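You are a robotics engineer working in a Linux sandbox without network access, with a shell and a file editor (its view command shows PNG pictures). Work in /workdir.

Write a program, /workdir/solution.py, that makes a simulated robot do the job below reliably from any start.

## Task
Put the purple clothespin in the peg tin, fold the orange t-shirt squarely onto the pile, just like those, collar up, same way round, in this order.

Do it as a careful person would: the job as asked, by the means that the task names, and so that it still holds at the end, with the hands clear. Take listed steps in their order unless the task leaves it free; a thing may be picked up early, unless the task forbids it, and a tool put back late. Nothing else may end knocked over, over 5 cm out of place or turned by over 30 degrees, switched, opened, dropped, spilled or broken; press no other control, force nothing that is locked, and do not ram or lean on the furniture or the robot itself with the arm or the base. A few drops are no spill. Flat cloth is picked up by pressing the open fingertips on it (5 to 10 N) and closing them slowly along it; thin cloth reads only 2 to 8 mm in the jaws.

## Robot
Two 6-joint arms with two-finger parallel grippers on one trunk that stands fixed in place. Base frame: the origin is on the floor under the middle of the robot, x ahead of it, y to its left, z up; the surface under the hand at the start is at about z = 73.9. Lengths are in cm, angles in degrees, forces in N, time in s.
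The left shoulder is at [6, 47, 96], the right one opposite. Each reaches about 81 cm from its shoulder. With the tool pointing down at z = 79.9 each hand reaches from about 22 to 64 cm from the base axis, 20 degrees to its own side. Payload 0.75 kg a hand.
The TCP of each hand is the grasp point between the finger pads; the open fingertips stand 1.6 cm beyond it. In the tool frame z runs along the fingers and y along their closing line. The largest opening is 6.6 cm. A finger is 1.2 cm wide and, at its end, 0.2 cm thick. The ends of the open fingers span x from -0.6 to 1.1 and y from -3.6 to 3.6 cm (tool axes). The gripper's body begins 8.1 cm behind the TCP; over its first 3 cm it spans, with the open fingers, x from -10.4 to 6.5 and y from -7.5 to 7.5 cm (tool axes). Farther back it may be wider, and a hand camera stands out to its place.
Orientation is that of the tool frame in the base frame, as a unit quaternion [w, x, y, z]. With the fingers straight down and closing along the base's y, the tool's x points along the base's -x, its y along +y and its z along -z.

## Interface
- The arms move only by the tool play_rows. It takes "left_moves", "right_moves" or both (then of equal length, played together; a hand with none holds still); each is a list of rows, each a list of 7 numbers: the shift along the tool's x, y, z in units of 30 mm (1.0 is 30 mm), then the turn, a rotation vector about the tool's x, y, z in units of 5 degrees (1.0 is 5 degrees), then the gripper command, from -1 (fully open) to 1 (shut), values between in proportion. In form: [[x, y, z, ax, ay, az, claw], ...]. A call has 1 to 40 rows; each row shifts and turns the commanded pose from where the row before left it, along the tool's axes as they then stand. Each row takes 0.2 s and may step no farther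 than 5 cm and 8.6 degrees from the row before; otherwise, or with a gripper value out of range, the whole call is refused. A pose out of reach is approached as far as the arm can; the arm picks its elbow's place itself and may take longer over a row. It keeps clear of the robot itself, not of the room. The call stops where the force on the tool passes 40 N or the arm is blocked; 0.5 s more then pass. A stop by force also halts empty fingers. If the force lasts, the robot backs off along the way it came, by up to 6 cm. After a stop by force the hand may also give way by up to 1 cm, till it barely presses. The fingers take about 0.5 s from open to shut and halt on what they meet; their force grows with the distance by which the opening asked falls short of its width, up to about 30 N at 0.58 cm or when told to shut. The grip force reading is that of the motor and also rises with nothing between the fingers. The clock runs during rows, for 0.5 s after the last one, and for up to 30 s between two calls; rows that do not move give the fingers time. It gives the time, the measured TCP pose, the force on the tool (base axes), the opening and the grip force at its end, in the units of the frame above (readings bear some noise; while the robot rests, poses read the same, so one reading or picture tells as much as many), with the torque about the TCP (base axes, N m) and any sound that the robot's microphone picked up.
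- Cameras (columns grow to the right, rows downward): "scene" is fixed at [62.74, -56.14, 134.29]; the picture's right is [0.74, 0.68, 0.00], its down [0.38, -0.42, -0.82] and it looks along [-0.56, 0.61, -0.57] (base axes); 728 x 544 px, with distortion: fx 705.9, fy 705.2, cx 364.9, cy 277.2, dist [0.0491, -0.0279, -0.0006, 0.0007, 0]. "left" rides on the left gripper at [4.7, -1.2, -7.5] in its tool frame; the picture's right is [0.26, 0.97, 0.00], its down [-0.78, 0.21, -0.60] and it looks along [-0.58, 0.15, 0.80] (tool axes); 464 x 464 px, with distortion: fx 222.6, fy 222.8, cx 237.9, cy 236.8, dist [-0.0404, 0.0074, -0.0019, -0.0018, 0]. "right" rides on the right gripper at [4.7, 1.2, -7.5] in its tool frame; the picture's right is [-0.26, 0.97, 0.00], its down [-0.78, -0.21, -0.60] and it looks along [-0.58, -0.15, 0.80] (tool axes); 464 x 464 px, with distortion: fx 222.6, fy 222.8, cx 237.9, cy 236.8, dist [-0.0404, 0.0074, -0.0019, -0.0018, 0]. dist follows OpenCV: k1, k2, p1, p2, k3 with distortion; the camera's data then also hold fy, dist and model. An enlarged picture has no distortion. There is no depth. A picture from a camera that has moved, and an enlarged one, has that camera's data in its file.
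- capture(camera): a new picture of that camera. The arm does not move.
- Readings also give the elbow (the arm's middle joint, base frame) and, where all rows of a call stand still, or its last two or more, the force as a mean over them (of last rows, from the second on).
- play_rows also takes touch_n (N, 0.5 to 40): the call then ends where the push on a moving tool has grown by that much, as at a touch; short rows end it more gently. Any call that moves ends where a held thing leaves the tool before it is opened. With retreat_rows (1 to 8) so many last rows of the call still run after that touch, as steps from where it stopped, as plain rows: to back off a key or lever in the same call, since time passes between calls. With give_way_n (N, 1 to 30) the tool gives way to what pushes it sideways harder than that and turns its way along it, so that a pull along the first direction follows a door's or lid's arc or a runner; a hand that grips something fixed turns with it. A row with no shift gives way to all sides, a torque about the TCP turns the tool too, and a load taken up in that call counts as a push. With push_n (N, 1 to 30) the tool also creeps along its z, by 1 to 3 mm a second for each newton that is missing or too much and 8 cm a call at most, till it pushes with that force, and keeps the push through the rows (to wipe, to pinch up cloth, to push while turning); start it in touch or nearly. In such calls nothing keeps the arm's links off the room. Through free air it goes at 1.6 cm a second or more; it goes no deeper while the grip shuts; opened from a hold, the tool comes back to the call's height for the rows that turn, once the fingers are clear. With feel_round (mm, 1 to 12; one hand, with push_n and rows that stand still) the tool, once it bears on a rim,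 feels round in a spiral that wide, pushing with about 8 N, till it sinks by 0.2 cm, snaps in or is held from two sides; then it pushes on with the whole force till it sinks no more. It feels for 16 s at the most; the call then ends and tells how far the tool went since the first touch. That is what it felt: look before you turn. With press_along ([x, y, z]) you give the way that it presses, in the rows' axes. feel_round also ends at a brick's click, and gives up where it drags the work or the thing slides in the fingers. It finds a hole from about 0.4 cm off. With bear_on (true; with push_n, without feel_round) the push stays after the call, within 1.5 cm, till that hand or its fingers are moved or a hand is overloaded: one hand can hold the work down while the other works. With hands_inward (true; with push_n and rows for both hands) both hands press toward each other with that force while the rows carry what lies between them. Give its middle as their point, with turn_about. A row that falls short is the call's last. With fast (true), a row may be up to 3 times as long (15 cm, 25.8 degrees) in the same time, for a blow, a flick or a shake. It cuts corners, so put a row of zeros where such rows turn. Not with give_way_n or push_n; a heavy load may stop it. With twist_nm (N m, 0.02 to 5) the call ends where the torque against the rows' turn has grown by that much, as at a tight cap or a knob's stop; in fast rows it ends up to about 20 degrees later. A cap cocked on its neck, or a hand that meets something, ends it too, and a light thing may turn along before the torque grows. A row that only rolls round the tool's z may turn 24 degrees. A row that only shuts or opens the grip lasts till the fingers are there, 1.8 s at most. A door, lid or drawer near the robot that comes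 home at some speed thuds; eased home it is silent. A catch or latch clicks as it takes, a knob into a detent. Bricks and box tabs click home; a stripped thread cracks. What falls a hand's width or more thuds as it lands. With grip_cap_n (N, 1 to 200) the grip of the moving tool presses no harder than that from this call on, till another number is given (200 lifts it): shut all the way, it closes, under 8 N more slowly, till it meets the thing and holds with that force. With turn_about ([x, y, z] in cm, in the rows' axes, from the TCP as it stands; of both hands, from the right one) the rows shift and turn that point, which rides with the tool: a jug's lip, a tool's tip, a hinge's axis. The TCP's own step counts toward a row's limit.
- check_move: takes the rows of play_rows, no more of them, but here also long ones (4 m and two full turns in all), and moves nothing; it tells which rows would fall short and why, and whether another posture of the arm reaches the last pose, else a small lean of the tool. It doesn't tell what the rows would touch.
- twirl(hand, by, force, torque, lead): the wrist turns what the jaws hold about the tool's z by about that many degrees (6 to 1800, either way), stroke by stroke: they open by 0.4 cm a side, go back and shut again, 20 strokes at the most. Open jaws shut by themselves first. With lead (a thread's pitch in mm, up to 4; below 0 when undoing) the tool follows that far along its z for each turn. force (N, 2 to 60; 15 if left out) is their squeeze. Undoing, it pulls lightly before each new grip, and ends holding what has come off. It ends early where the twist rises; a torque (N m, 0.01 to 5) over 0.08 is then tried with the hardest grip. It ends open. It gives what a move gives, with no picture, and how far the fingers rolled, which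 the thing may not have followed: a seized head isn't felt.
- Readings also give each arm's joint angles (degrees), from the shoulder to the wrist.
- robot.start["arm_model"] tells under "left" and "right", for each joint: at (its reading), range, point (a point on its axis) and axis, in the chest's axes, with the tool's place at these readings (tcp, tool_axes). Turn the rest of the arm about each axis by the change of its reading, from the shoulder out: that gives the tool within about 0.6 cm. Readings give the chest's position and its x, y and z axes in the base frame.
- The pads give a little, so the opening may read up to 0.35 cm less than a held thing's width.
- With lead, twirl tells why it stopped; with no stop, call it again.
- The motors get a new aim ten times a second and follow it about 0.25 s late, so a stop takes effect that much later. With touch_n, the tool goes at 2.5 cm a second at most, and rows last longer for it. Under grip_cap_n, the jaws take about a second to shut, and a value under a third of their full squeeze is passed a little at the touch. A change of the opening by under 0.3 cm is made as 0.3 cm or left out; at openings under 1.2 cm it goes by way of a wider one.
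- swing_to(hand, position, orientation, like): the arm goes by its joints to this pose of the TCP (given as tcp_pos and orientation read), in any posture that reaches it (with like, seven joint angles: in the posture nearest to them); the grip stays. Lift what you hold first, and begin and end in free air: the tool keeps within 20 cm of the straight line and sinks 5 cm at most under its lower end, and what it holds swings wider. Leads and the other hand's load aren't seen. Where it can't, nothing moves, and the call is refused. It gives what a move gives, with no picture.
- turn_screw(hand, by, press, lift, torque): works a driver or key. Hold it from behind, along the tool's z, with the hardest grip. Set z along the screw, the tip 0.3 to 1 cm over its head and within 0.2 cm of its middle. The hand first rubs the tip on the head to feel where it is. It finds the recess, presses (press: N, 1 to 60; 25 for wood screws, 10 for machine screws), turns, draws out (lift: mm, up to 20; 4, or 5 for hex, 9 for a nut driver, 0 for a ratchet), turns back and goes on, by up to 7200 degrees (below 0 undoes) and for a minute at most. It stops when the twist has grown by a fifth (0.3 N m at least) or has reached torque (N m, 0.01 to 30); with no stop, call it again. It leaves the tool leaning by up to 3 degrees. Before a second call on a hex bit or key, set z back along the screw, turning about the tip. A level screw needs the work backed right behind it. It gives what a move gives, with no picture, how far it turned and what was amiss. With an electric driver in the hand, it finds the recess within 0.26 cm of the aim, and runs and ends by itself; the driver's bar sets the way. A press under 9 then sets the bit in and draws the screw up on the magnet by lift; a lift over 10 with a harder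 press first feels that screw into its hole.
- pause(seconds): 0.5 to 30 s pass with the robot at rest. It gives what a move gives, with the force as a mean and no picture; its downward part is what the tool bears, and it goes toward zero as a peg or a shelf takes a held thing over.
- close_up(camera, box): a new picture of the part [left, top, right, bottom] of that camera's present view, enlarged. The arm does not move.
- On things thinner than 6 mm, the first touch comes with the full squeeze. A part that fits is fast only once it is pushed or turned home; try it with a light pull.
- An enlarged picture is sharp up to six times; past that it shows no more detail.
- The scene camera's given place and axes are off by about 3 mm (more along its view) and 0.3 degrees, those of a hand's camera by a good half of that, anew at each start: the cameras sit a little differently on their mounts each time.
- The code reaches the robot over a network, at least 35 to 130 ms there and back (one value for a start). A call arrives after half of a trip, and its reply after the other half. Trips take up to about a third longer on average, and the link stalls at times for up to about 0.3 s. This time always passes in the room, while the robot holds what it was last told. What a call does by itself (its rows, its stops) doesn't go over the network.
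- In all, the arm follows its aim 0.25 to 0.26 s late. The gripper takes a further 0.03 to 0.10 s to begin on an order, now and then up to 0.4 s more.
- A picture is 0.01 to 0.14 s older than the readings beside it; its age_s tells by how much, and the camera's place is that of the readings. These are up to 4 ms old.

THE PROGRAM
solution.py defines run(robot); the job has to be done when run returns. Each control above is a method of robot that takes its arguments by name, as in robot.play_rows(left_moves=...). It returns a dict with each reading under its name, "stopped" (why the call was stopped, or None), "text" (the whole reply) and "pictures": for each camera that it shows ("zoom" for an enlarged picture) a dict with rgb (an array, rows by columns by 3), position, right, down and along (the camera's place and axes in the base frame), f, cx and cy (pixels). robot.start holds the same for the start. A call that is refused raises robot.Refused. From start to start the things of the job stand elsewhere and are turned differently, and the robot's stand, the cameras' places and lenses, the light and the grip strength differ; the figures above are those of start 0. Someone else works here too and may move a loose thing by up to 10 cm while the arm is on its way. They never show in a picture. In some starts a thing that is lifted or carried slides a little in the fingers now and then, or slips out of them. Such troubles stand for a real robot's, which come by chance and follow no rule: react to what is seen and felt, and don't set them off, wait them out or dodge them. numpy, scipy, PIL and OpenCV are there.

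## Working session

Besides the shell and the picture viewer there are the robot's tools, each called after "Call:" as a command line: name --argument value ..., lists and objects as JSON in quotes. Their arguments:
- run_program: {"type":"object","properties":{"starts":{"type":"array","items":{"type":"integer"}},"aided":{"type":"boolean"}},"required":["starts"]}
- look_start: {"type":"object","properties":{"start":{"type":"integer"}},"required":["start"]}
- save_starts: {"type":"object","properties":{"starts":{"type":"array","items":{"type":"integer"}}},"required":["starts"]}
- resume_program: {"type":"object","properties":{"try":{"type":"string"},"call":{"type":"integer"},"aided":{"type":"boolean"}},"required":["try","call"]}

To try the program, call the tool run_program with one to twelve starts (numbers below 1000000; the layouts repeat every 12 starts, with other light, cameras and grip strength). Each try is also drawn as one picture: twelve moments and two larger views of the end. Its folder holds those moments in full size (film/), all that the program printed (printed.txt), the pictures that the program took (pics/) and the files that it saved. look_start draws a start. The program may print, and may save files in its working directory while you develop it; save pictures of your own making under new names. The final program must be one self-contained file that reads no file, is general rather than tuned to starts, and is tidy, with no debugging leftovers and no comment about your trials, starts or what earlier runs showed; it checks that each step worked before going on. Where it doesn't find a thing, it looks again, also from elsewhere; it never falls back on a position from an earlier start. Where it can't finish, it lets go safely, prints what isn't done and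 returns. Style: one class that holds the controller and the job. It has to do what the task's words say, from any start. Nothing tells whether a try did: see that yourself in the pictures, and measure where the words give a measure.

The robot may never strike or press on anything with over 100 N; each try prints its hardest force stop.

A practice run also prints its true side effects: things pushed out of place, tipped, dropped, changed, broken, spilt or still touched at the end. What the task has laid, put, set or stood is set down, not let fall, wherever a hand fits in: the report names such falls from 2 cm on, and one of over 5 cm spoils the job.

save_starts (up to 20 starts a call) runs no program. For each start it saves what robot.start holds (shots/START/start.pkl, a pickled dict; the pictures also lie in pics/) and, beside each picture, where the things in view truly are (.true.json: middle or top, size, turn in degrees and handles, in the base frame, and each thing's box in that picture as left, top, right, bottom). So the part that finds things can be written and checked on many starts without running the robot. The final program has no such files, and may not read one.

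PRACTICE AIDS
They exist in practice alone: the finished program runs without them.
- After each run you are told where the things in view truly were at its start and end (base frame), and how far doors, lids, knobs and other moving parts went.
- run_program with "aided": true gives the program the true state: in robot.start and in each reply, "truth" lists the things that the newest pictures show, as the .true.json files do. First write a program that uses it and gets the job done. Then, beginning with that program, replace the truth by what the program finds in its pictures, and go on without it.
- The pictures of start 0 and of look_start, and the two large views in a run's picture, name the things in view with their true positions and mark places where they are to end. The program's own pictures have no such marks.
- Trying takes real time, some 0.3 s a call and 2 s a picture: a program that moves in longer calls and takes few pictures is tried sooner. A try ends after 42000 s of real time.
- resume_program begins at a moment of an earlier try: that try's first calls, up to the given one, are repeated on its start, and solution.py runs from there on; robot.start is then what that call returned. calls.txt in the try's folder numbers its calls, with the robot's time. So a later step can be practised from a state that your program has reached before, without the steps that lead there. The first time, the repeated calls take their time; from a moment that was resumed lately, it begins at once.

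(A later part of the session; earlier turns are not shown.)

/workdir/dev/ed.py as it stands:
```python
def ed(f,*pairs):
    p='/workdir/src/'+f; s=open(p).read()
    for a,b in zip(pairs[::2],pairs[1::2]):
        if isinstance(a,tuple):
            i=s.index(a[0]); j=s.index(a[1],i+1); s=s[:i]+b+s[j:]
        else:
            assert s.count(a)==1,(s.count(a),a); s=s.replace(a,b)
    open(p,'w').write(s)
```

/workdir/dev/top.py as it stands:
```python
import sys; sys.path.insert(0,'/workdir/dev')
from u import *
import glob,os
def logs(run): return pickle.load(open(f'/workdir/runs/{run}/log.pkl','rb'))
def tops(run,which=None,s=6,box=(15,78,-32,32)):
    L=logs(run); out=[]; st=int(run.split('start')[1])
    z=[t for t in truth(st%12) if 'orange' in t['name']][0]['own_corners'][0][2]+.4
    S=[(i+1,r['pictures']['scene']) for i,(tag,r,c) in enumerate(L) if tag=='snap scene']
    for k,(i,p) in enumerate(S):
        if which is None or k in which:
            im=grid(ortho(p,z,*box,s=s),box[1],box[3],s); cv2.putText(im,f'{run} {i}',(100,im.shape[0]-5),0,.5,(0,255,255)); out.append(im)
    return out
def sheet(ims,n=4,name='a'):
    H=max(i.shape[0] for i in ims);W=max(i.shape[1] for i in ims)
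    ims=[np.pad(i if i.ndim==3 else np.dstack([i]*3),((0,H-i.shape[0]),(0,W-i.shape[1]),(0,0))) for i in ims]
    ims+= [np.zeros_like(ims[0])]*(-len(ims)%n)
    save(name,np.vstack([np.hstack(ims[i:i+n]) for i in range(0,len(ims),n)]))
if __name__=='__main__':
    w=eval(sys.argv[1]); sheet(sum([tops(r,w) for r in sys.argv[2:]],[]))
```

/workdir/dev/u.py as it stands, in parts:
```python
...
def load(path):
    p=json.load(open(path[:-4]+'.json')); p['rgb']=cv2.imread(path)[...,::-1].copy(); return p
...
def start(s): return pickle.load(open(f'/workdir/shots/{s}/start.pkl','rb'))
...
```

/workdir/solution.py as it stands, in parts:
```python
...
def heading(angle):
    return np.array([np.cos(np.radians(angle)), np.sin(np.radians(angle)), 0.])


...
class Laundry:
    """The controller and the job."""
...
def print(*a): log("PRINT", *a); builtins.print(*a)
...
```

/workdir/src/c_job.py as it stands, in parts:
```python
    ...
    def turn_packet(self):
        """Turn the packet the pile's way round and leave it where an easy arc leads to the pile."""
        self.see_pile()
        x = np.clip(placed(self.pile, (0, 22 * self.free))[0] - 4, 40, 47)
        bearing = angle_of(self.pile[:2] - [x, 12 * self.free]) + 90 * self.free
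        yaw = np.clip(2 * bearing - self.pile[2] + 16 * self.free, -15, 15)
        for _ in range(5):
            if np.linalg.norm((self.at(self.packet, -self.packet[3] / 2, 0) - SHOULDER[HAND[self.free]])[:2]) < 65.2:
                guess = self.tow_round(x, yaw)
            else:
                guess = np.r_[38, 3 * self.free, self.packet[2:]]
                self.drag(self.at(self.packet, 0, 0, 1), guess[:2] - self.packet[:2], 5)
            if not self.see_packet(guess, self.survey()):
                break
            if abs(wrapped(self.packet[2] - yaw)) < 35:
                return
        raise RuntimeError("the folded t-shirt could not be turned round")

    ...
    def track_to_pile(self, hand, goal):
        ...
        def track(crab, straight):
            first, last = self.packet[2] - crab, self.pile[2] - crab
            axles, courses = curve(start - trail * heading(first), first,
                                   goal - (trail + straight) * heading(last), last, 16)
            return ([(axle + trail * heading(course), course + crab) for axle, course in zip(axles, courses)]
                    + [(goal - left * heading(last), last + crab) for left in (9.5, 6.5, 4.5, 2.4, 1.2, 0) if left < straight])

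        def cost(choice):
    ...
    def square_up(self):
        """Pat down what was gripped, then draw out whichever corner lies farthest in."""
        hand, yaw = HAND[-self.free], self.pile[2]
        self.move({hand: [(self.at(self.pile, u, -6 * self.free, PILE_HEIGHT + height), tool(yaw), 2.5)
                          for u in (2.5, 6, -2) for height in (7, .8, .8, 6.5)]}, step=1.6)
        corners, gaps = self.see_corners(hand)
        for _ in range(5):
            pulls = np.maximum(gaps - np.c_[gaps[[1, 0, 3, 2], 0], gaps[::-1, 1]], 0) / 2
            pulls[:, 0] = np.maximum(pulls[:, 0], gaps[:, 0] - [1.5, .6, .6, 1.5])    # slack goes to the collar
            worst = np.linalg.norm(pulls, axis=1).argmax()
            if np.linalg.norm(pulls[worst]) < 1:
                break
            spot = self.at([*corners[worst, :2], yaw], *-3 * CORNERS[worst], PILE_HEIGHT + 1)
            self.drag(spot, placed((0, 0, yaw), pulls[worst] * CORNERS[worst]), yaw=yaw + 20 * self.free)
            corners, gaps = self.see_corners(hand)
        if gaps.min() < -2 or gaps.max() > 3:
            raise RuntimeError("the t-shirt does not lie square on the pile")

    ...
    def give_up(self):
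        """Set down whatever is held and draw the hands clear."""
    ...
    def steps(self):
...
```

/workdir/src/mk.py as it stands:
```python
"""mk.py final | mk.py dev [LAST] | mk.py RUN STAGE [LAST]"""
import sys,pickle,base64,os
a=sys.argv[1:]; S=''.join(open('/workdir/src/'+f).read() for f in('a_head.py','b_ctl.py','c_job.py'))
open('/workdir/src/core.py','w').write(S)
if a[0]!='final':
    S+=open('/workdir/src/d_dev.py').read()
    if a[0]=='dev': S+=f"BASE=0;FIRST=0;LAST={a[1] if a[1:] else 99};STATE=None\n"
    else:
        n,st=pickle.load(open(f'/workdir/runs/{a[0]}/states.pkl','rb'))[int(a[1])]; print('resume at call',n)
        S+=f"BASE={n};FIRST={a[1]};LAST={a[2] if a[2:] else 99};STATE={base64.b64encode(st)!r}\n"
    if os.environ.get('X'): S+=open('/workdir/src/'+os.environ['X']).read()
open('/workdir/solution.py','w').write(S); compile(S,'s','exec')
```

```bash
cd /workdir/dev && python3 - <<'EOF'
from ed import ed
ed('c_job.py',"""        for _ in range(5):
            pulls = np.maximum""","""        for worthwhile in (1, 1.2, 1.4, 1.6, 1.8):
            pulls = np.maximum""","np.linalg.norm(pulls[worst]) < 1:","np.linalg.norm(pulls[worst]) < worthwhile:")
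EOF
cd .. && cat dev/fake.py && python3 src/mk.py final && python3 -m pyflakes solution.py; awk 'length>120' solution.py
```

```text
import sys,pickle,numpy as np
sys.path.insert(0,'/workdir'); sys.path.insert(0,'/workdir/dev')
from u import start,truth
from scipy.spatial.transform import Rotation as Rot
class Fake:
    class Refused(Exception): pass
    def __init__(s,n):
        s.start=start(n); s.start['truth']=truth(n); s.r={k:v for k,v in s.start.items() if k!='pictures'}; s.r['stopped']=None; s.r['text']=''
    def play_rows(s,**k):
        s.r=dict(s.r)
        for h in('left','right'):
            if h+'_moves' in k:
                q=s.r[h+'_orientation'];R=Rot.from_quat(q[1:]+q[:1]);p=np.array(s.r[h+'_tcp_pos'])
                assert len(k[h+'_moves'])<=40
                for w in k[h+'_moves']:
                    w=np.array(w); assert np.linalg.norm(w[:3])*3<=5 and np.linalg.norm(w[3:6])*5<=8.6,w
                    p=p+R.apply(w[:3]*3);R=R*Rot.from_rotvec(np.radians(w[3:6]*5))
                q=list(R.as_quat());s.r[h+'_orientation']=q[3:]+q[:3];s.r[h+'_tcp_pos']=list(p);s.r[h+'_finger_gap']=max(.3,3.3*(1-w[6]));s.r[h+'_force']=[0,0,k.get('push_n',0)]
        return s.r
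    def pause(s,**k): return s.r
    def capture(s,camera): return dict(text='',pictures={camera:s.start['pictures'][camera]})
    def close_up(s,camera,box): return dict(text='',pictures={'zoom':s.start['pictures'][camera]})
if __name__=='__main__':
    import os; os.chdir('/tmp'); import solution
    for n in sys.argv[1:]: solution.run(Fake(int(n)))
                    + [(goal - left * heading(last), last + crab) for left in (9.5, 6.5, 4.5, 2.4, 1.2, 0) if left < straight])
python3.13: No module named pyflakes
```

```bash
cd /workdir/dev && python3 - <<'EOF'
from ed import ed
ed('c_job.py',"""            return ([(axle + trail * heading(course), course + crab) for axle, course in zip(axles, courses)]
                    + [(goal - left * heading(last), last + crab) for left in (9.5, 6.5, 4.5, 2.4, 1.2, 0) if left < straight])
""","""            bend = [(axle + trail * heading(course), course + crab) for axle, course in zip(axles, courses)]
            return bend + [(goal - left * heading(last), last + crab)
                           for left in (9.5, 6.5, 4.5, 2.4, 1.2, 0) if left < straight]
""")
EOF
cd .. && python3 src/mk.py final && cat > /tmp/fuzz.py <<'EOF'
import sys; sys.path[:0]=['/workdir/dev','/workdir']
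from fake import *
import solution as S, traceback, warnings
rng=np.random.default_rng(0)
for mode in ('black','gray','noise','orange','same'):
    class F(Fake):
        def capture(s,camera):
            p=dict(s.start['pictures'][camera]); a=p['rgb']
            p['rgb']={'black':a*0,'gray':a*0+170,'noise':rng.integers(0,255,a.shape).astype(np.uint8),'orange':a*0+np.uint8([220,120,60]),'same':a}[mode]
            return dict(text='',pictures={camera:p})
    for stage in range(7):
        j=S.Laundry(F(7))
        if stage>0: j.tin=np.array([26,-37.,0])
        if stage>1: j.pile=np.array([48.7,-42.5,-3,21.4,18.9]); j.squint={h:np.zeros(3) for h in S.SIDE}; j.shirt=np.array([25,-9,0,-1,8,9.])
        if stage>2: j.shirt=np.array([20.5,1.5,0,-1,8,9.,1,8,9]); j.packet=np.array([39,2,180,21,18.])
        if stage>4: j.packet=np.array([44,12,5,21,18.])
        try:
            try: j.steps()[stage][1](); print(mode,stage,'ok')
            except RuntimeError as e: j.give_up(); print(mode,stage,e)
        except Exception: print(mode,stage,'CRASH',traceback.format_exc()[-400:])
EOF
python3 /tmp/fuzz.py 2>&1 | cut -c1-220
```

```text
black 0 the tin is nowhere to be seen
black 1 the pile is nowhere to be seen
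black 2 a side of the t-shirt does not lie folded in
black 3 the t-shirt does not lie folded in half
black 4 the pile is nowhere to be seen
black 5 the folded t-shirt could not be carried onto the pile
black 6 the t-shirt does not lie folded on the pile
gray 0 the tin is nowhere to be seen
gray 1 the pile is nowhere to be seen
gray 2 a side of the t-shirt does not lie folded in
gray 3 the t-shirt does not lie folded in half
gray 4 the pile is nowhere to be seen
gray 5 the folded t-shirt could not be carried onto the pile
gray 6 the t-shirt does not lie folded on the pile
noise 0 the tin is nowhere to be seen
noise 1 the t-shirt does not lie spread out
noise 2 a side of the t-shirt does not lie folded in
noise 3 the t-shirt does not lie folded in half
noise 4 the pile cannot be made out
noise 5 the folded t-shirt could not be carried onto the pile
noise 6 the t-shirt does not lie folded on the pile
orange 0 the tin is nowhere to be seen
orange 1 the pile is nowhere to be seen
orange 2 a side of the t-shirt does not lie folded in
orange 3 the t-shirt does not lie folded in half
orange 4 the pile is nowhere to be seen
orange 5 the folded t-shirt could not be carried onto the pile
orange 6 the t-shirt does not lie folded on the pile
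same 0 the clothespin could not be carried to the tin
same 1 the t-shirt could not be slid into reach
same 2 a side of the t-shirt does not lie folded in
same 3 the t-shirt does not lie folded in half
same 4 the folded t-shirt could not be turned round
same 5 the folded t-shirt could not be carried onto the pile
same 6 the t-shirt does not lie folded on the pile
```

```bash
cd /workdir && python3 src/mk.py final && wc -l solution.py && grep -nE "open\(|pickle|print|truth" solution.py; awk 'length>120' solution.py; grep -n worthwhile solution.py; md5sum solution.py
```

```text
1029 solution.py
1023:                print(f"Stopped because {trouble}. Not done: " + "; ".join(name for name, _ in steps[number:]))
985:        for worthwhile in (1, 1.2, 1.4, 1.6, 1.8):
989:            if np.linalg.norm(pulls[worst]) < worthwhile:
96df893a61aff9953c390741a62aec55  solution.py
```

Call:
run_program --starts '[204000,318013,432026,546039,660052,774065,888078,102091,216104,330117,444130,558143]'

```text
start 204000: the program ran to its end; ended at 271 s after 221 calls; force stops 0; side effects: none; picture: runs/060_start204000/film.png
truly, at the start (base frame, cm): purple clothespin middle [25.2, 35.2, 75.3], turned -132.0 degrees; peg tin top [24.5, -24.8, 75.2], turned -178.0 degrees; orange t-shirt middle [44.4, 4.2, 75.0], its own corners (two of the hem, then the upper outer ends) [[22.8, -14.5, 75.0], [19.8, 18.6, 75.0], [53.5, 30.3, 75.1], [58.1, -19.9, 75.1]], the middle of its top edge [64.6, 6.0, 74.9], 100% lying open; clothespin jaw middle [24.6, 35.6, 75.3], turned to -0.0 degrees (shut 0.0, open 14.0); peg tin middle [24.5, -24.8, 76.8], turned -88.0 degrees; mending carton middle [56.0, 63.4, 80.8], turned -90.0 degrees
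truly, at the end (base frame, cm): purple clothespin middle [24.5, -25.1, 75.7], turned 175.0 degrees; peg tin top [24.6, -24.8, 75.2], turned -178.0 degrees; orange t-shirt middle [47.0, -40.0, 80.1], its own corners (two of the hem, then the upper outer ends) [[54.5, -35.6, 80.0], [55.0, -40.9, 79.8], [49.0, -35.5, 79.7], [53.8, -42.4, 80.7]], the middle of its top edge [57.7, -36.4, 79.1], 28% lying open; folded child t-shirt middle [48.0, -40.1, 77.9], turned -72.0 degrees; folded child t-shirt middle [47.9, -39.2, 75.8], turned -75.0 degrees; peg tin middle [24.6, -24.8, 76.8], turned -88.0 degrees; clothespin jaw middle [24.5, -24.3, 75.7], turned to -0.0 degrees (shut 0.0, open 14.0); rag carton middle [66.4, -64.2, 80.8], turned -80.0 degrees; mending carton middle [56.0, 63.4, 80.8], turned -90.0 degrees
truly, parts that move: clothespin jaw turns from 0 (shut) to 14 (open) degrees: -0 at the start, -0 to -0 on the way, -0 at the end

start 318013: the program ran to its end; ended at 275 s after 216 calls; force stops 0; side effects: none; picture: runs/060_start318013/film.png
truly, at the start (base frame, cm): purple clothespin middle [29.1, 24.8, 74.4], turned 60.0 degrees; peg tin top [26.7, -49.7, 74.3], turned -179.0 degrees; orange t-shirt middle [46.8, -11.1, 74.1], its own corners (two of the hem, then the upper outer ends) [[22.4, -25.9, 74.1], [24.9, 7.3, 74.1], [60.1, 13.3, 74.2], [56.4, -37.1, 74.2]], the middle of its top edge [67.0, -12.6, 74.1], 100% lying open; clothespin jaw middle [29.9, 24.5, 74.4], turned to -0.0 degrees (shut 0.0, open 14.0); peg tin middle [26.7, -49.7, 75.9], turned -89.0 degrees; folded child t-shirt middle [50.0, -51.2, 77.0], turned -111.0 degrees; folded child t-shirt middle [49.9, -50.8, 74.9], turned -113.0 degrees
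truly, at the end (base frame, cm): purple clothespin middle [26.8, -49.5, 74.8], turned -179.0 degrees; peg tin top [26.7, -49.7, 74.3], turned -179.0 degrees; orange t-shirt middle [48.6, -50.7, 79.2], its own corners (two of the hem, then the upper outer ends) [[54.9, -52.2, 78.8], [53.6, -56.0, 79.0], [54.7, -48.6, 79.1], [54.8, -55.8, 79.7]], the middle of its top edge [58.9, -54.2, 78.3], 29% lying open; folded child t-shirt middle [50.0, -51.2, 77.0], turned -111.0 degrees; folded child t-shirt middle [49.9, -50.8, 74.9], turned -113.0 degrees; peg tin middle [26.7, -49.7, 75.9], turned -89.0 degrees; clothespin jaw middle [26.7, -48.7, 74.8], turned to -0.0 degrees (shut 0.0, open 14.0); mending carton middle [69.3, 44.4, 79.9], turned -99.0 degrees; rag carton middle [59.8, -83.2, 79.9], turned -89.0 degrees
truly, parts that move: clothespin jaw turns from 0 (shut) to 14 (open) degrees: -0 at the start, -0 to -0 on the way, -0 at the end

start 432026: the program ran to its end; ended at 273 s after 209 calls; force stops 0; side effects: none; picture: runs/060_start432026/film.png
truly, at the start (base frame, cm): purple clothespin middle [38.0, 25.7, 75.2], turned -161.0 degrees; peg tin top [33.8, -42.2, 75.1], turned 170.0 degrees; orange t-shirt middle [47.2, -10.3, 74.9], its own corners (two of the hem, then the upper outer ends) [[22.8, -25.1, 74.9], [25.5, 8.1, 74.9], [60.6, 13.9, 75.0], [56.6, -36.4, 75.0]], the middle of its top edge [67.4, -12.0, 74.9], 100% lying open; peg tin middle [33.8, -42.2, 76.7], turned -100.0 degrees; folded child t-shirt middle [55.9, -51.4, 77.8], turned -122.0 degrees; folded child t-shirt middle [55.8, -50.5, 75.7], turned -125.0 degrees; clothespin jaw middle [37.7, 26.4, 75.2], turned to -0.0 degrees (shut 0.0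, open 14.0)
truly, at the end (base frame, cm): purple clothespin middle [33.3, -42.3, 75.6], turned -180.0 degrees; orange t-shirt middle [56.0, -51.2, 80.2], its own corners (two of the hem, then the upper outer ends) [[62.0, -54.0, 79.8], [60.2, -56.4, 80.2], [62.4, -49.9, 79.8], [58.8, -58.9, 81.6]], the middle of its top edge [65.0, -56.0, 79.0], 26% lying open; folded child t-shirt middle [55.9, -51.3, 77.8], turned -122.0 degrees; folded child t-shirt middle [55.8, -50.5, 75.7], turned -125.0 degrees; peg tin middle [33.8, -42.2, 76.7], turned -100.0 degrees; rag carton middle [60.1, -81.5, 80.7], turned -90.0 degrees; mending carton middle [71.9, 45.9, 80.7], turned -100.0 degrees
truly, parts that move: clothespin jaw turns from 0 (shut) to 14 (open) degrees: -0 at the start, -0 to -0 on the way, -0 at the end

start 546039: the program ran to its end; ended at 278 s after 215 calls; force stops 0; side effects: none; picture: runs/060_start546039/film.png
truly, at the start (base frame, cm): purple clothespin middle [31.1, 38.0, 73.6], turned 16.0 degrees; peg tin top [30.7, -22.7, 73.5], turned 176.0 degrees; orange t-shirt middle [48.1, 8.2, 73.3], its own corners (two of the hem, then the upper outer ends) [[25.9, -9.7, 73.3], [24.0, 23.5, 73.3], [58.1, 34.1, 73.4], [61.0, -16.3, 73.4]], the middle of its top edge [68.3, 9.4, 73.3], 100% lying open; clothespin jaw middle [31.4, 37.2, 73.6], turned to -0.0 degrees (shut 0.0, open 14.0); peg tin middle [30.7, -22.7, 75.1], turned -94.0 degrees; mending carton middle [63.2, 66.2, 79.1], turned -92.0 degrees
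truly, at the end (base frame, cm): purple clothespin middle [30.6, -22.5, 74.0], turned -1.0 degrees; peg tin top [30.7, -22.7, 73.5], turned 176.0 degrees; orange t-shirt middle [55.5, -35.7, 78.5], its own corners (two of the hem, then the upper outer ends) [[61.3, -32.3, 77.9], [61.1, -34.0, 78.3], [58.9, -31.3, 78.3], [62.8, -39.3, 79.6]], the middle of its top edge [67.1, -32.0, 77.2], 29% lying open; folded child t-shirt middle [56.1, -36.2, 76.2], turned -74.0 degrees; folded child t-shirt middle [56.0, -35.3, 74.1], turned -76.0 degrees; rag carton middle [70.5, -61.6, 79.1], turned -82.0 degrees; clothespin jaw middle [30.7, -23.4, 74.0], turned to -0.0 degrees (shut 0.0, open 14.0); peg tin middle [30.7, -22.7, 75.1], turned -94.0 degrees
truly, parts that move: clothespin jaw turns from 0 (shut) to 14 (open) degrees: -0 at the start, -0 to 0.7 on the way, -0 at the end

start 660052: the program ran to its end; ended at 269 s after 211 calls; force stops 0; side effects: none; picture: runs/060_start660052/film.png
truly, at the start (base frame, cm): purple clothespin middle [37.2, 35.0, 74.1], turned -107.0 degrees; peg tin top [27.3, -31.2, 74.0], turned -174.0 degrees; orange t-shirt middle [44.5, -4.2, 73.8], its own corners (two of the hem, then the upper outer ends) [[21.8, -21.6, 73.8], [20.8, 11.7, 73.8], [55.1, 21.4, 73.9], [56.7, -29.0, 73.9]], the middle of its top edge [64.7, -3.5, 73.7], 100% lying open; peg tin middle [27.3, -31.2, 75.6], turned -84.0 degrees; folded child t-shirt middle [49.1, -44.4, 76.7], turned -74.0 degrees; folded child t-shirt middle [48.9, -43.5, 74.6], turned -77.0 degrees; clothespin jaw middle [36.4, 35.2, 74.1], turned to -0.0 degrees (shut 0.0, open 14.0)
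truly, at the end (base frame, cm): purple clothespin middle [27.2, -31.0, 74.5], turned -4.0 degrees; peg tin top [27.3, -31.2, 74.0], turned -174.0 degrees; orange t-shirt middle [47.8, -44.4, 78.9], its own corners (two of the hem, then the upper outer ends) [[55.2, -40.3, 78.9], [55.5, -45.8, 78.7], [51.0, -39.9, 78.6], [53.6, -48.3, 79.3]], the middle of its top edge [58.7, -40.9, 77.9], 28% lying open; folded child t-shirt middle [49.1, -44.4, 76.7], turned -74.0 degrees; folded child t-shirt middle [48.9, -43.5, 74.6], turned -77.0 degrees; peg tin middle [27.3, -31.2, 75.6], turned -84.0 degrees; clothespin jaw middle [27.3, -31.8, 74.5], turned to -0.0 degrees (shut 0.0, open 14.0); mending carton middle [62.5, 55.8, 79.6], turned -93.0 degrees; rag carton middle [66.6, -72.2, 79.6], turned -83.0 degrees
truly, parts that move: clothespin jaw turns from 0 (shut) to 14 (open) degrees: -0 at the start, -0 to -0 on the way, -0 at the end

start 774065: the program ran to its end; ended at 336 s after 267 calls; force stops 0; side effects: none; picture: runs/060_start774065/film.png
truly, at the start (base frame, cm): purple clothespin middle [26.3, 36.7, 75.0], turned -52.0 degrees; peg tin top [33.4, -22.3, 75.0], turned -174.0 degrees; orange t-shirt middle [49.7, 8.4, 74.8], its own corners (two of the hem, then the upper outer ends) [[28.3, -10.5, 74.7], [25.0, 22.7, 74.7], [58.6, 34.6, 74.8], [63.6, -15.6, 74.8]], the middle of its top edge [69.8, 10.4, 74.7], 100% lying open; clothespin jaw middle [25.8, 36.1, 75.0], turned to -0.0 degrees (shut 0.0, open 14.0); peg tin middle [33.4, -22.3, 76.5], turned -84.0 degrees; folded child t-shirt middle [56.6, -28.0, 77.6], turned -86.0 degrees
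truly, at the end (base frame, cm): purple clothespin middle [33.0, -22.1, 75.4], turned 0.0 degrees; peg tin top [33.4, -22.3, 75.0], turned -174.0 degrees; orange t-shirt middle [54.5, -30.1, 79.9], its own corners (two of the hem, then the upper outer ends) [[60.9, -29.5, 79.5], [62.0, -32.1, 79.6], [57.4, -25.1, 79.5], [61.7, -33.2, 80.4]], the middle of its top edge [66.4, -27.8, 78.8], 28% lying open; folded child t-shirt middle [56.2, -30.8, 77.6], turned -80.0 degrees; folded child t-shirt middle [56.2, -29.9, 75.5], turned -84.0 degrees; peg tin middle [33.4, -22.3, 76.5], turned -84.0 degrees; clothespin jaw middle [33.1, -22.9, 75.4], turned to -0.0 degrees (shut 0.0, open 14.0); rag carton middle [76.1, -58.6, 80.5], turned -79.0 degrees
truly, parts that move: clothespin jaw turns from 0 (shut) to 14 (open) degrees: -0 at the start, -0 to -0 on the way, -0 at the end

start 888078: the program ran to its end; ended at 270 s after 209 calls; force stops 0; side effects: none; picture: runs/060_start888078/film.png
truly, at the start (base frame, cm): purple clothespin middle [44.2, 34.0, 74.5], turned -143.0 degrees; peg tin top [24.6, -33.2, 74.4], turned 168.0 degrees; orange t-shirt middle [45.9, 3.0, 74.2], its own corners (two of the hem, then the upper outer ends) [[23.6, -14.9, 74.2], [21.8, 18.4, 74.2], [56.0, 28.8, 74.3], [58.7, -21.6, 74.3]], the middle of its top edge [66.1, 4.1, 74.2], 100% lying open; peg tin middle [24.6, -33.2, 76.0], turned -102.0 degrees; clothespin jaw middle [43.6, 34.6, 74.5], turned to -0.0 degrees (shut 0.0, open 14.0); folded child t-shirt middle [53.0, -40.2, 77.1], turned -66.0 degrees; folded child t-shirt middle [52.7, -40.0, 75.0], turned -68.0 degrees
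truly, at the end (base frame, cm): purple clothespin middle [23.9, -33.1, 74.9], turned -177.0 degrees; peg tin top [24.6, -33.2, 74.4], turned 168.0 degrees; orange t-shirt middle [52.6, -40.8, 79.4], its own corners (two of the hem, then the upper outer ends) [[58.1, -36.6, 79.0], [60.2, -40.6, 79.1], [54.5, -33.0, 79.1], [60.3, -44.0, 80.1]], the middle of its top edge [63.6, -36.1, 78.2], 27% lying open; folded child t-shirt middle [53.0, -40.2, 77.1], turned -66.0 degrees; folded child t-shirt middle [52.7, -40.0, 75.0], turned -68.0 degrees; rag carton middle [62.4, -66.3, 80.0], turned -84.0 degrees; peg tin middle [24.6, -33.2, 76.0], turned -102.0 degrees; clothespin jaw middle [23.8, -32.3, 74.9], turned to -0.0 degrees (shut 0.0, open 14.0); mending carton middle [61.0, 61.7, 80.0], turned -94.0 degrees
truly, parts that move: clothespin jaw turns from 0 (shut) to 14 (open) degrees: -0 at the start, -0 to -0 on the way, -0 at the end

start 102091: the program ran to its end; ended at 268 s after 214 calls; force stops 0; side effects: none; picture: runs/060_start102091/film.png
truly, at the start (base frame, cm): purple clothespin middle [34.4, 32.3, 74.8], turned 114.0 degrees; peg tin top [26.0, -37.4, 74.8], turned 167.0 degrees; orange t-shirt middle [43.0, 0.4, 74.6], its own corners (two of the hem, then the upper outer ends) [[19.7, -16.0, 74.5], [20.1, 17.3, 74.6], [54.8, 25.5, 74.6], [54.2, -25.0, 74.6]], the middle of its top edge [63.3, 0.2, 74.5], 100% lying open; clothespin jaw middle [35.1, 32.8, 74.8], turned to -0.0 degrees (shut 0.0, open 14.0); peg tin middle [26.0, -37.4, 76.3], turned -103.0 degrees; folded child t-shirt middle [48.7, -42.5, 77.5], turned -93.0 degrees; folded child t-shirt middle [48.5, -42.4, 75.3], turned -95.0 degrees
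truly, at the end (base frame, cm): purple clothespin middle [25.5, -37.3, 75.2], turned -176.0 degrees; peg tin top [26.1, -37.4, 74.8], turned 167.0 degrees; orange t-shirt middle [48.2, -42.7, 79.8], its own corners (two of the hem, then the upper outer ends) [[56.4, -41.3, 79.4], [55.1, -46.4, 79.7], [52.8, -39.9, 79.5], [53.6, -47.8, 80.7]], the middle of its top edge [58.6, -42.4, 78.7], 27% lying open; folded child t-shirt middle [48.7, -42.5, 77.5], turned -93.0 degrees; folded child t-shirt middle [48.5, -42.4, 75.3], turned -95.0 degrees; peg tin middle [26.1, -37.4, 76.3], turned -103.0 degrees; clothespin jaw middle [25.3, -36.5, 75.2], turned to -0.0 degrees (shut 0.0, open 14.0); rag carton middle [63.3, -71.3, 80.3], turned -85.0 degrees; mending carton middle [63.0, 56.7, 80.3], turned -95.0 degrees
truly, parts that move: clothespin jaw turns from 0 (shut) to 14 (open) degrees: -0 at the start, -0 to -0 on the way, -0 at the end

start 216104: the program ran to its end; ended at 297 s after 226 calls; force stops 0; side effects: none; picture: runs/060_start216104/film.png
truly, at the start (base frame, cm): purple clothespin middle [28.4, 46.8, 73.5], turned -62.0 degrees; peg tin top [30.3, -25.0, 73.5], turned 168.0 degrees; orange t-shirt middle [50.4, 11.2, 73.3], its own corners (two of the hem, then the upper outer ends) [[29.0, -7.8, 73.2], [25.6, 25.3, 73.3], [59.2, 37.4, 73.3], [64.3, -12.8, 73.4]], the middle of its top edge [70.5, 13.2, 73.2], 100% lying open; clothespin jaw middle [27.7, 46.4, 73.5], turned to -0.0 degrees (shut 0.0, open 14.0); peg tin middle [30.3, -25.0, 75.1], turned -102.0 degrees; folded child t-shirt middle [55.0, -36.7, 76.2], turned -98.0 degrees; folded child t-shirt middle [54.9, -36.9, 74.0], turned -100.0 degrees
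truly, at the end (base frame, cm): purple clothespin middle [30.0, -25.0, 73.7], turned 2.0 degrees; peg tin top [30.1, -25.3, 73.5], turned 168.0 degrees; orange t-shirt middle [53.7, -36.4, 78.5], its own corners (two of the hem, then the upper outer ends) [[59.9, -35.3, 79.0], [59.7, -37.3, 78.0], [55.9, -35.8, 78.0], [58.3, -41.6, 79.2]], the middle of its top edge [65.7, -36.9, 78.0], 28% lying open; folded child t-shirt middle [55.0, -36.7, 76.2], turned -98.0 degrees; folded child t-shirt middle [54.9, -36.9, 74.0], turned -100.0 degrees; clothespin jaw middle [30.1, -25.0, 74.5], turned to -0.0 degrees (shut 0.0, open 14.0); peg tin middle [30.1, -25.3, 75.1], turned -102.0 degrees; rag carton middle [66.6, -62.3, 79.0], turned -84.0 degrees; mending carton middle [64.1, 65.7, 79.0], turned -94.0 degrees
truly, parts that move: clothespin jaw turns from 0 (shut) to 14 (open) degrees: -0 at the start, -0 to -0 on the way, -0 at the end

start 330117: the program ran to its end; ended at 273 s after 205 calls; force stops 0; side effects: none; picture: runs/060_start330117/film.png
truly, at the start (base frame, cm): purple clothespin middle [38.7, 24.7, 74.1], turned -160.0 degrees; peg tin top [31.1, -35.0, 74.1], turned -177.0 degrees; orange t-shirt middle [43.0, -3.7, 73.9], its own corners (two of the hem, then the upper outer ends) [[21.6, -22.5, 73.8], [18.4, 10.6, 73.9], [52.0, 22.5, 73.9], [56.9, -27.7, 73.9]], the middle of its top edge [63.2, -1.7, 73.8], 100% lying open; peg tin middle [31.1, -35.0, 75.7], turned -87.0 degrees; clothespin jaw middle [38.3, 25.4, 74.1], turned to -0.0 degrees (shut 0.0, open 14.0); folded child t-shirt middle [54.0, -44.1, 76.8], turned -100.0 degrees; folded child t-shirt middle [53.8, -43.8, 74.7], turned -103.0 degrees
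truly, at the end (base frame, cm): purple clothespin middle [31.3, -35.1, 74.5], turned 177.0 degrees; peg tin top [31.1, -35.0, 74.1], turned -177.0 degrees; orange t-shirt middle [53.9, -44.3, 79.0], its own corners (two of the hem, then the upper outer ends) [[61.3, -42.5, 78.7], [61.0, -47.3, 78.8], [58.8, -40.5, 78.8], [59.6, -48.0, 79.5]], the middle of its top edge [65.0, -46.5, 78.0], 29% lying open; folded child t-shirt middle [54.0, -44.1, 76.8], turned -100.0 degrees; folded child t-shirt middle [53.8, -43.8, 74.7], turned -103.0 degrees; peg tin middle [31.1, -35.0, 75.7], turned -87.0 degrees; clothespin jaw middle [31.2, -34.3, 74.5], turned to -0.0 degrees (shut 0.0, open 14.0); mending carton middle [55.5, 57.1, 79.7], turned -89.0 degrees; rag carton middle [69.4, -70.1, 79.7], turned -79.0 degrees
truly, parts that move: clothespin jaw turns from 0 (shut) to 14 (open) degrees: -0 at the start, -0 to -0 on the way, -0 at the end

start 444130: the program ran to its end; ended at 266 s after 204 calls; force stops 0; side effects: none; picture: runs/060_start444130/film.png
truly, at the start (base frame, cm): purple clothespin middle [29.5, 20.2, 75.0], turned 17.0 degrees; peg tin top [32.9, -38.8, 75.0], turned -163.0 degrees; orange t-shirt middle [49.9, 0.9, 74.8], its own corners (two of the hem, then the upper outer ends) [[26.9, -15.9, 74.7], [26.6, 17.4, 74.8], [61.2, 26.2, 74.8], [61.6, -24.3, 74.8]], the middle of its top edge [70.2, 1.0, 74.7], 100% lying open; peg tin middle [32.9, -38.8, 76.5], turned -73.0 degrees; clothespin jaw middle [29.8, 19.5, 75.0], turned to -0.0 degrees (shut 0.0, open 14.0); folded child t-shirt middle [57.8, -42.6, 77.6], turned -80.0 degrees; folded child t-shirt middle [57.8, -41.7, 75.5], turned -83.0 degrees
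truly, at the end (base frame, cm): purple clothespin middle [32.8, -37.5, 75.4], turned 9.0 degrees; peg tin top [32.9, -38.8, 75.0], turned -163.0 degrees; orange t-shirt middle [57.5, -43.5, 79.9], its own corners (two of the hem, then the upper outer ends) [[64.2, -40.8, 79.6], [64.6, -45.3, 79.7], [62.1, -39.4, 79.5], [64.1, -46.9, 80.8]], the middle of its top edge [68.6, -42.4, 78.9], 28% lying open; folded child t-shirt middle [57.8, -42.6, 77.6], turned -80.0 degrees; folded child t-shirt middle [57.8, -41.7, 75.5], turned -83.0 degrees; peg tin middle [32.9, -38.8, 76.5], turned -73.0 degrees; clothespin jaw middle [33.1, -38.3, 75.4], turned to -0.0 degrees (shut 0.0, open 14.0); rag carton middle [68.8, -70.0, 80.5], turned -84.0 degrees; mending carton middle [67.9, 58.0, 80.5], turned -95.0 degrees
truly, parts that move: clothespin jaw turns from 0 (shut) to 14 (open) degrees: -0 at the start, -0 to 0.5 on the way, -0 at the end

start 558143: the program ran to its end; ended at 275 s after 201 calls; force stops 0; side effects: none; picture: runs/060_start558143/film.png
truly, at the start (base frame, cm): purple clothespin middle [52.8, 24.0, 74.7], turned 88.0 degrees; peg tin top [33.3, -41.8, 74.6], turned 179.0 degrees; orange t-shirt middle [50.6, -12.0, 74.4], its own corners (two of the hem, then the upper outer ends) [[26.6, -27.5, 74.4], [28.3, 5.8, 74.4], [63.4, 12.6, 74.5], [60.7, -37.8, 74.5]], the middle of its top edge [70.8, -13.1, 74.4], 100% lying open; clothespin jaw middle [53.6, 24.1, 74.7], turned to -0.0 degrees (shut 0.0, open 14.0); peg tin middle [33.3, -41.8, 76.2], turned -91.0 degrees
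truly, at the end (base frame, cm): purple clothespin middle [32.9, -42.1, 75.1], turned -178.0 degrees; peg tin top [33.3, -41.8, 74.6], turned 179.0 degrees; orange t-shirt middle [53.7, -55.4, 79.7], its own corners (two of the hem, then the upper outer ends) [[60.3, -53.0, 79.2], [59.6, -58.0, 79.4], [59.5, -49.5, 79.5], [59.3, -60.4, 81.0]], the middle of its top edge [63.4, -54.3, 78.6], 26% lying open; folded child t-shirt middle [54.3, -54.3, 75.2], turned -90.0 degrees; peg tin middle [33.3, -41.8, 76.2], turned -91.0 degrees; clothespin jaw middle [32.8, -41.3, 75.1], turned to -0.0 degrees (shut 0.0, open 14.0); rag carton middle [64.2, -83.2, 80.2], turned -90.0 degrees; mending carton middle [74.6, 44.4, 80.2], turned -100.0 degrees
truly, parts that move: clothespin jaw turns from 0 (shut) to 14 (open) degrees: -0 at the start, -0 to -0 on the way, -0 at the end
```

```bash
cd /workdir/dev && for d in ../runs/060_*; do echo $d $(cat $d/printed.txt | head -3); done; ls ../runs/060_start774065 ../runs/060_start774065/pics | head -60; cat ../runs/060_start774065/pics/$(ls ../runs/060_start774065/pics | grep json | tail -1); cat fv.py | head -40
```

```text
../runs/060_start102091
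../runs/060_start204000
../runs/060_start216104
../runs/060_start318013
../runs/060_start330117
../runs/060_start432026
../runs/060_start444130
../runs/060_start546039
../runs/060_start558143
../runs/060_start660052
../runs/060_start774065
../runs/060_start888078
../runs/060_start774065:
calls.txt
film
film.png
pics
printed.txt
solution.py

../runs/060_start774065/pics:
000_left.json
000_left.png
000_right.json
000_right.png
000_scene.json
000_scene.png
001_scene.json
001_scene.png
002_left.json
002_left.png
003_right.json
003_right.png
004_scene.json
004_scene.png
005_left.json
005_left.png
006_right.json
006_right.png
009_left.json
009_left.png
012_left.json
012_left.png
036_right.json
036_right.png
038_right.json
038_right.png
057_right.json
057_right.png
068_right.json
068_right.png
069_scene.json
069_scene.png
070_left.json
070_left.png
071_right.json
071_right.png
073_left.json
073_left.png
074_right.json
074_right.png
075_scene.json
075_scene.png
077_right.json
077_right.png
079_right.json
079_right.png
082_left.json
082_left.png
083_right.json
083_right.png
084_scene.json
{"position": [50.09, -32.6, 109.01], "right": [-0.219, 0.9756, 0.0177], "down": [0.8924, 0.1929, 0.4078], "along": [0.3945, 0.1051, -0.9129], "f": 222.6, "cx": 237.9, "cy": 236.8, "fy": 222.8, "dist": [-0.0404, 0.0074, -0.0019, -0.0018, 0], "model": "radial", "age_s": 0.078}"""fv.py RUN[:i,j..] ... : ortho mosaics of the fits"""
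import sys; sys.path[:0]=['/workdir/dev','/workdir/src']
from u import *
from top import sheet
import core
def raw(run): return pickle.load(open(f'/workdir/runs/{run}/raw.pkl','rb'))
def dec(v): return {**v,'rgb':cv2.imdecode(v['rgb'],1)}
def tile(f,label='',half=None,px=400,cam=None):
    out=getattr(core,f['outline'])(f['res'][0]); c=(out.max(0)+out.min(0))/2
    half=half or max((out.max(0)-out.min(0))[:2])/2+6; s=px/2/half; z=np.mean(f['args'][1])
    box=(c[0]-half,c[0]+half,c[1]-half,c[1]+half)
    V=[dec(v) for v in f['views']]
    ims=[ortho(v,z,*box,s=s) for v in V]
    if len(ims)==3:
        if cam is not None: im=ims[cam]
        else:
            sc=[((i[...,0].astype(int)-i[...,2])>50).sum() for i in ims]; im=ims[int(np.argmax(sc))]
    else: im=ims[0]
    im=grid(im,box[1],box[3],s)
    P=np.c_[(box[3]-out[:,1])*s,(box[1]-out[:,0])*s].round().astype(np.int32)
    cv2.polylines(im,[P],True,(0,0,255),1); cv2.putText(im,label,(30,im.shape[0]-5),0,.45,(0,0,255))
    return im
if __name__=='__main__':
    T=[]
    for a in sys.argv[1:]:
        run,_,w=a.partition(':'); F=[f for k,f in raw(run) if k=='fit' and f['thing']!='tin']
        for i in (map(int,w.split(',')) if w else range(len(F))): T.append(tile(F[i],f'{run} {i}'))
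    sheet(T,4)
```

View /workdir/runs/060_start774065/film.png

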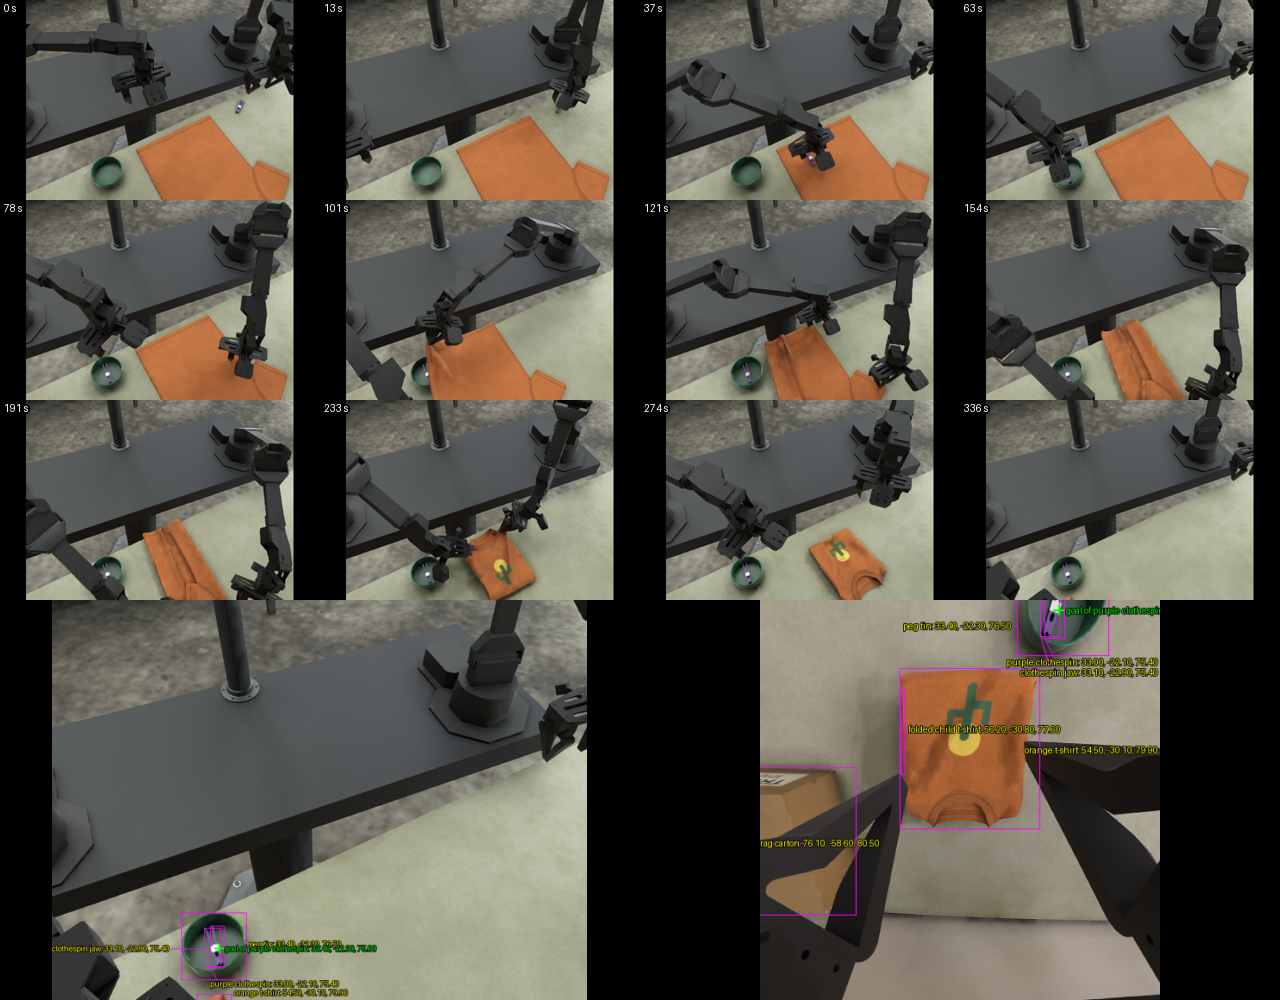

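```bash
cd /workdir/dev && cat > fin.py <<'EOF'
"""helpers for runs of the final build"""
from ev import *
import json
def pics(run):
    out=[]
    for f in sorted(glob.glob(f'/workdir/runs/{run}/pics/*.png')):
        d=json.load(open(f[:-3]+'json')); d['rgb']=cv2.imread(f)[...,::-1].copy(); d['position']=np.array(d['position']); d['name']=os.path.basename(f)[:-4]; out.append(d)
    return out
if __name__=='__main__':
    lo,hi=map(int,sys.argv[2:4]); T=[]
    for p in pics(sys.argv[1]):
        if lo<=int(p['name'][:3])<=hi and any(c in p['name'] for c in sys.argv[4].split(',')):
            im=cv2.resize(p['rgb'],(266,266),interpolation=cv2.INTER_AREA); cv2.putText(im,p['name']+' %d,%d,%d'%tuple(p['position']),(3,14),0,.45,(0,0,255)); T.append(im)
    sheet(T,6)
EOF
python3 fin.py 060_start774065 76 215 right; awk '{printf "%s:%s%s ",$1,$2,substr($4,1,1)}' ../runs/060_start774065/calls.txt | cut -c700-2600
```

```text
1:82.4c 82:82.5c 83:85.7p 84:85.7c 85:85.8c 86:87.1p 87:88.8p 88:90.0p 89:90.1c 90:90.2c 91:96.0p 92:97.3p 93:101.1p 94:102.0p 95:106.0p 96:107.0p 97:109.8p 98:110.7p 99:113.3p 100:113.4c 101:113.5c 102:113.5c 103:116.5p 104:116.6c 105:116.7c 106:117.5p 107:118.3p 108:119.2p 109:120.7p 110:121.9p 111:122.0c 112:122.1c 113:124.1p 114:125.2p 115:127.6p 116:128.4p 117:133.0p 118:133.8p 119:141.2p 120:142.2p 121:144.8p 122:144.9c 123:145.0c 124:145.1c 125:150.4p 126:150.5c 127:150.6c 128:151.9p 129:152.7p 130:154.3p 131:155.5p 132:155.6c 133:155.6c 134:156.4p 135:157.3p 136:159.0p 137:160.2p 138:160.2c 139:162.6p 140:164.0p 141:165.4p 142:165.4c 143:166.4p 144:167.2p 145:168.0p 146:169.6p 147:169.6c 148:170.8p 149:171.6p 150:173.2p 151:174.4p 152:175.5p 153:176.7p 154:176.8c 155:178.6p 156:179.9p 157:181.3p 158:181.4c 159:182.7p 160:183.5p 161:184.2p 162:185.8p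 163:185.9c 164:187.3p 165:188.7p 166:191.2p 167:192.2p 168:197.2p 169:197.5c 170:197.6c 171:197.7c 172:200.6p 173:202.2p 174:203.4p 175:204.6p 176:206.0p 177:207.1p 178:209.1p 179:209.2c 180:209.3c 181:209.3c 182:214.9p 183:215.0c 184:215.1c 185:216.4p 186:217.2p 187:218.8p 188:220.0p 189:221.2p 190:221.2c 191:221.3c 192:223.5p 193:224.9p 194:227.1p 195:231.0p 196:231.1c 197:231.2c 198:233.4p 199:234.2p 200:236.6p 201:237.5p 202:240.7p 203:240.8c 204:240.8c 205:240.9c 206:243.1p 207:243.3c 208:244.7p 209:244.8c 210:247.3p 211:247.3c 212:248.6p 213:249.4p 214:251.0p 215:252.2p 216:252.2c 217:253.6p 218:255.0p 219:263.7p 220:266.2p 221:268.6p 222:269.3p 223:273.7p 224:273.8c 225:273.9c 226:273.9c 227:275.8p 228:278.2p 229:278.3c 230:279.8p 231:279.9c 232:282.0p 233:282.8p 234:284.3p 235:285.5p 236:286.7p 237:288.7p 238:290.8p 239:298.0p 240:298.7p 241:301.1p 242:309.3p 243:310.1p 244:311.5p 245:311.6c 246:313.0p 247:313.1c 248:315.3p 249:316.9p 250:318.1p 251:319.2p 252:320.4p 253:321.6p 254:322.8p 255:322.9c 256:324.
```

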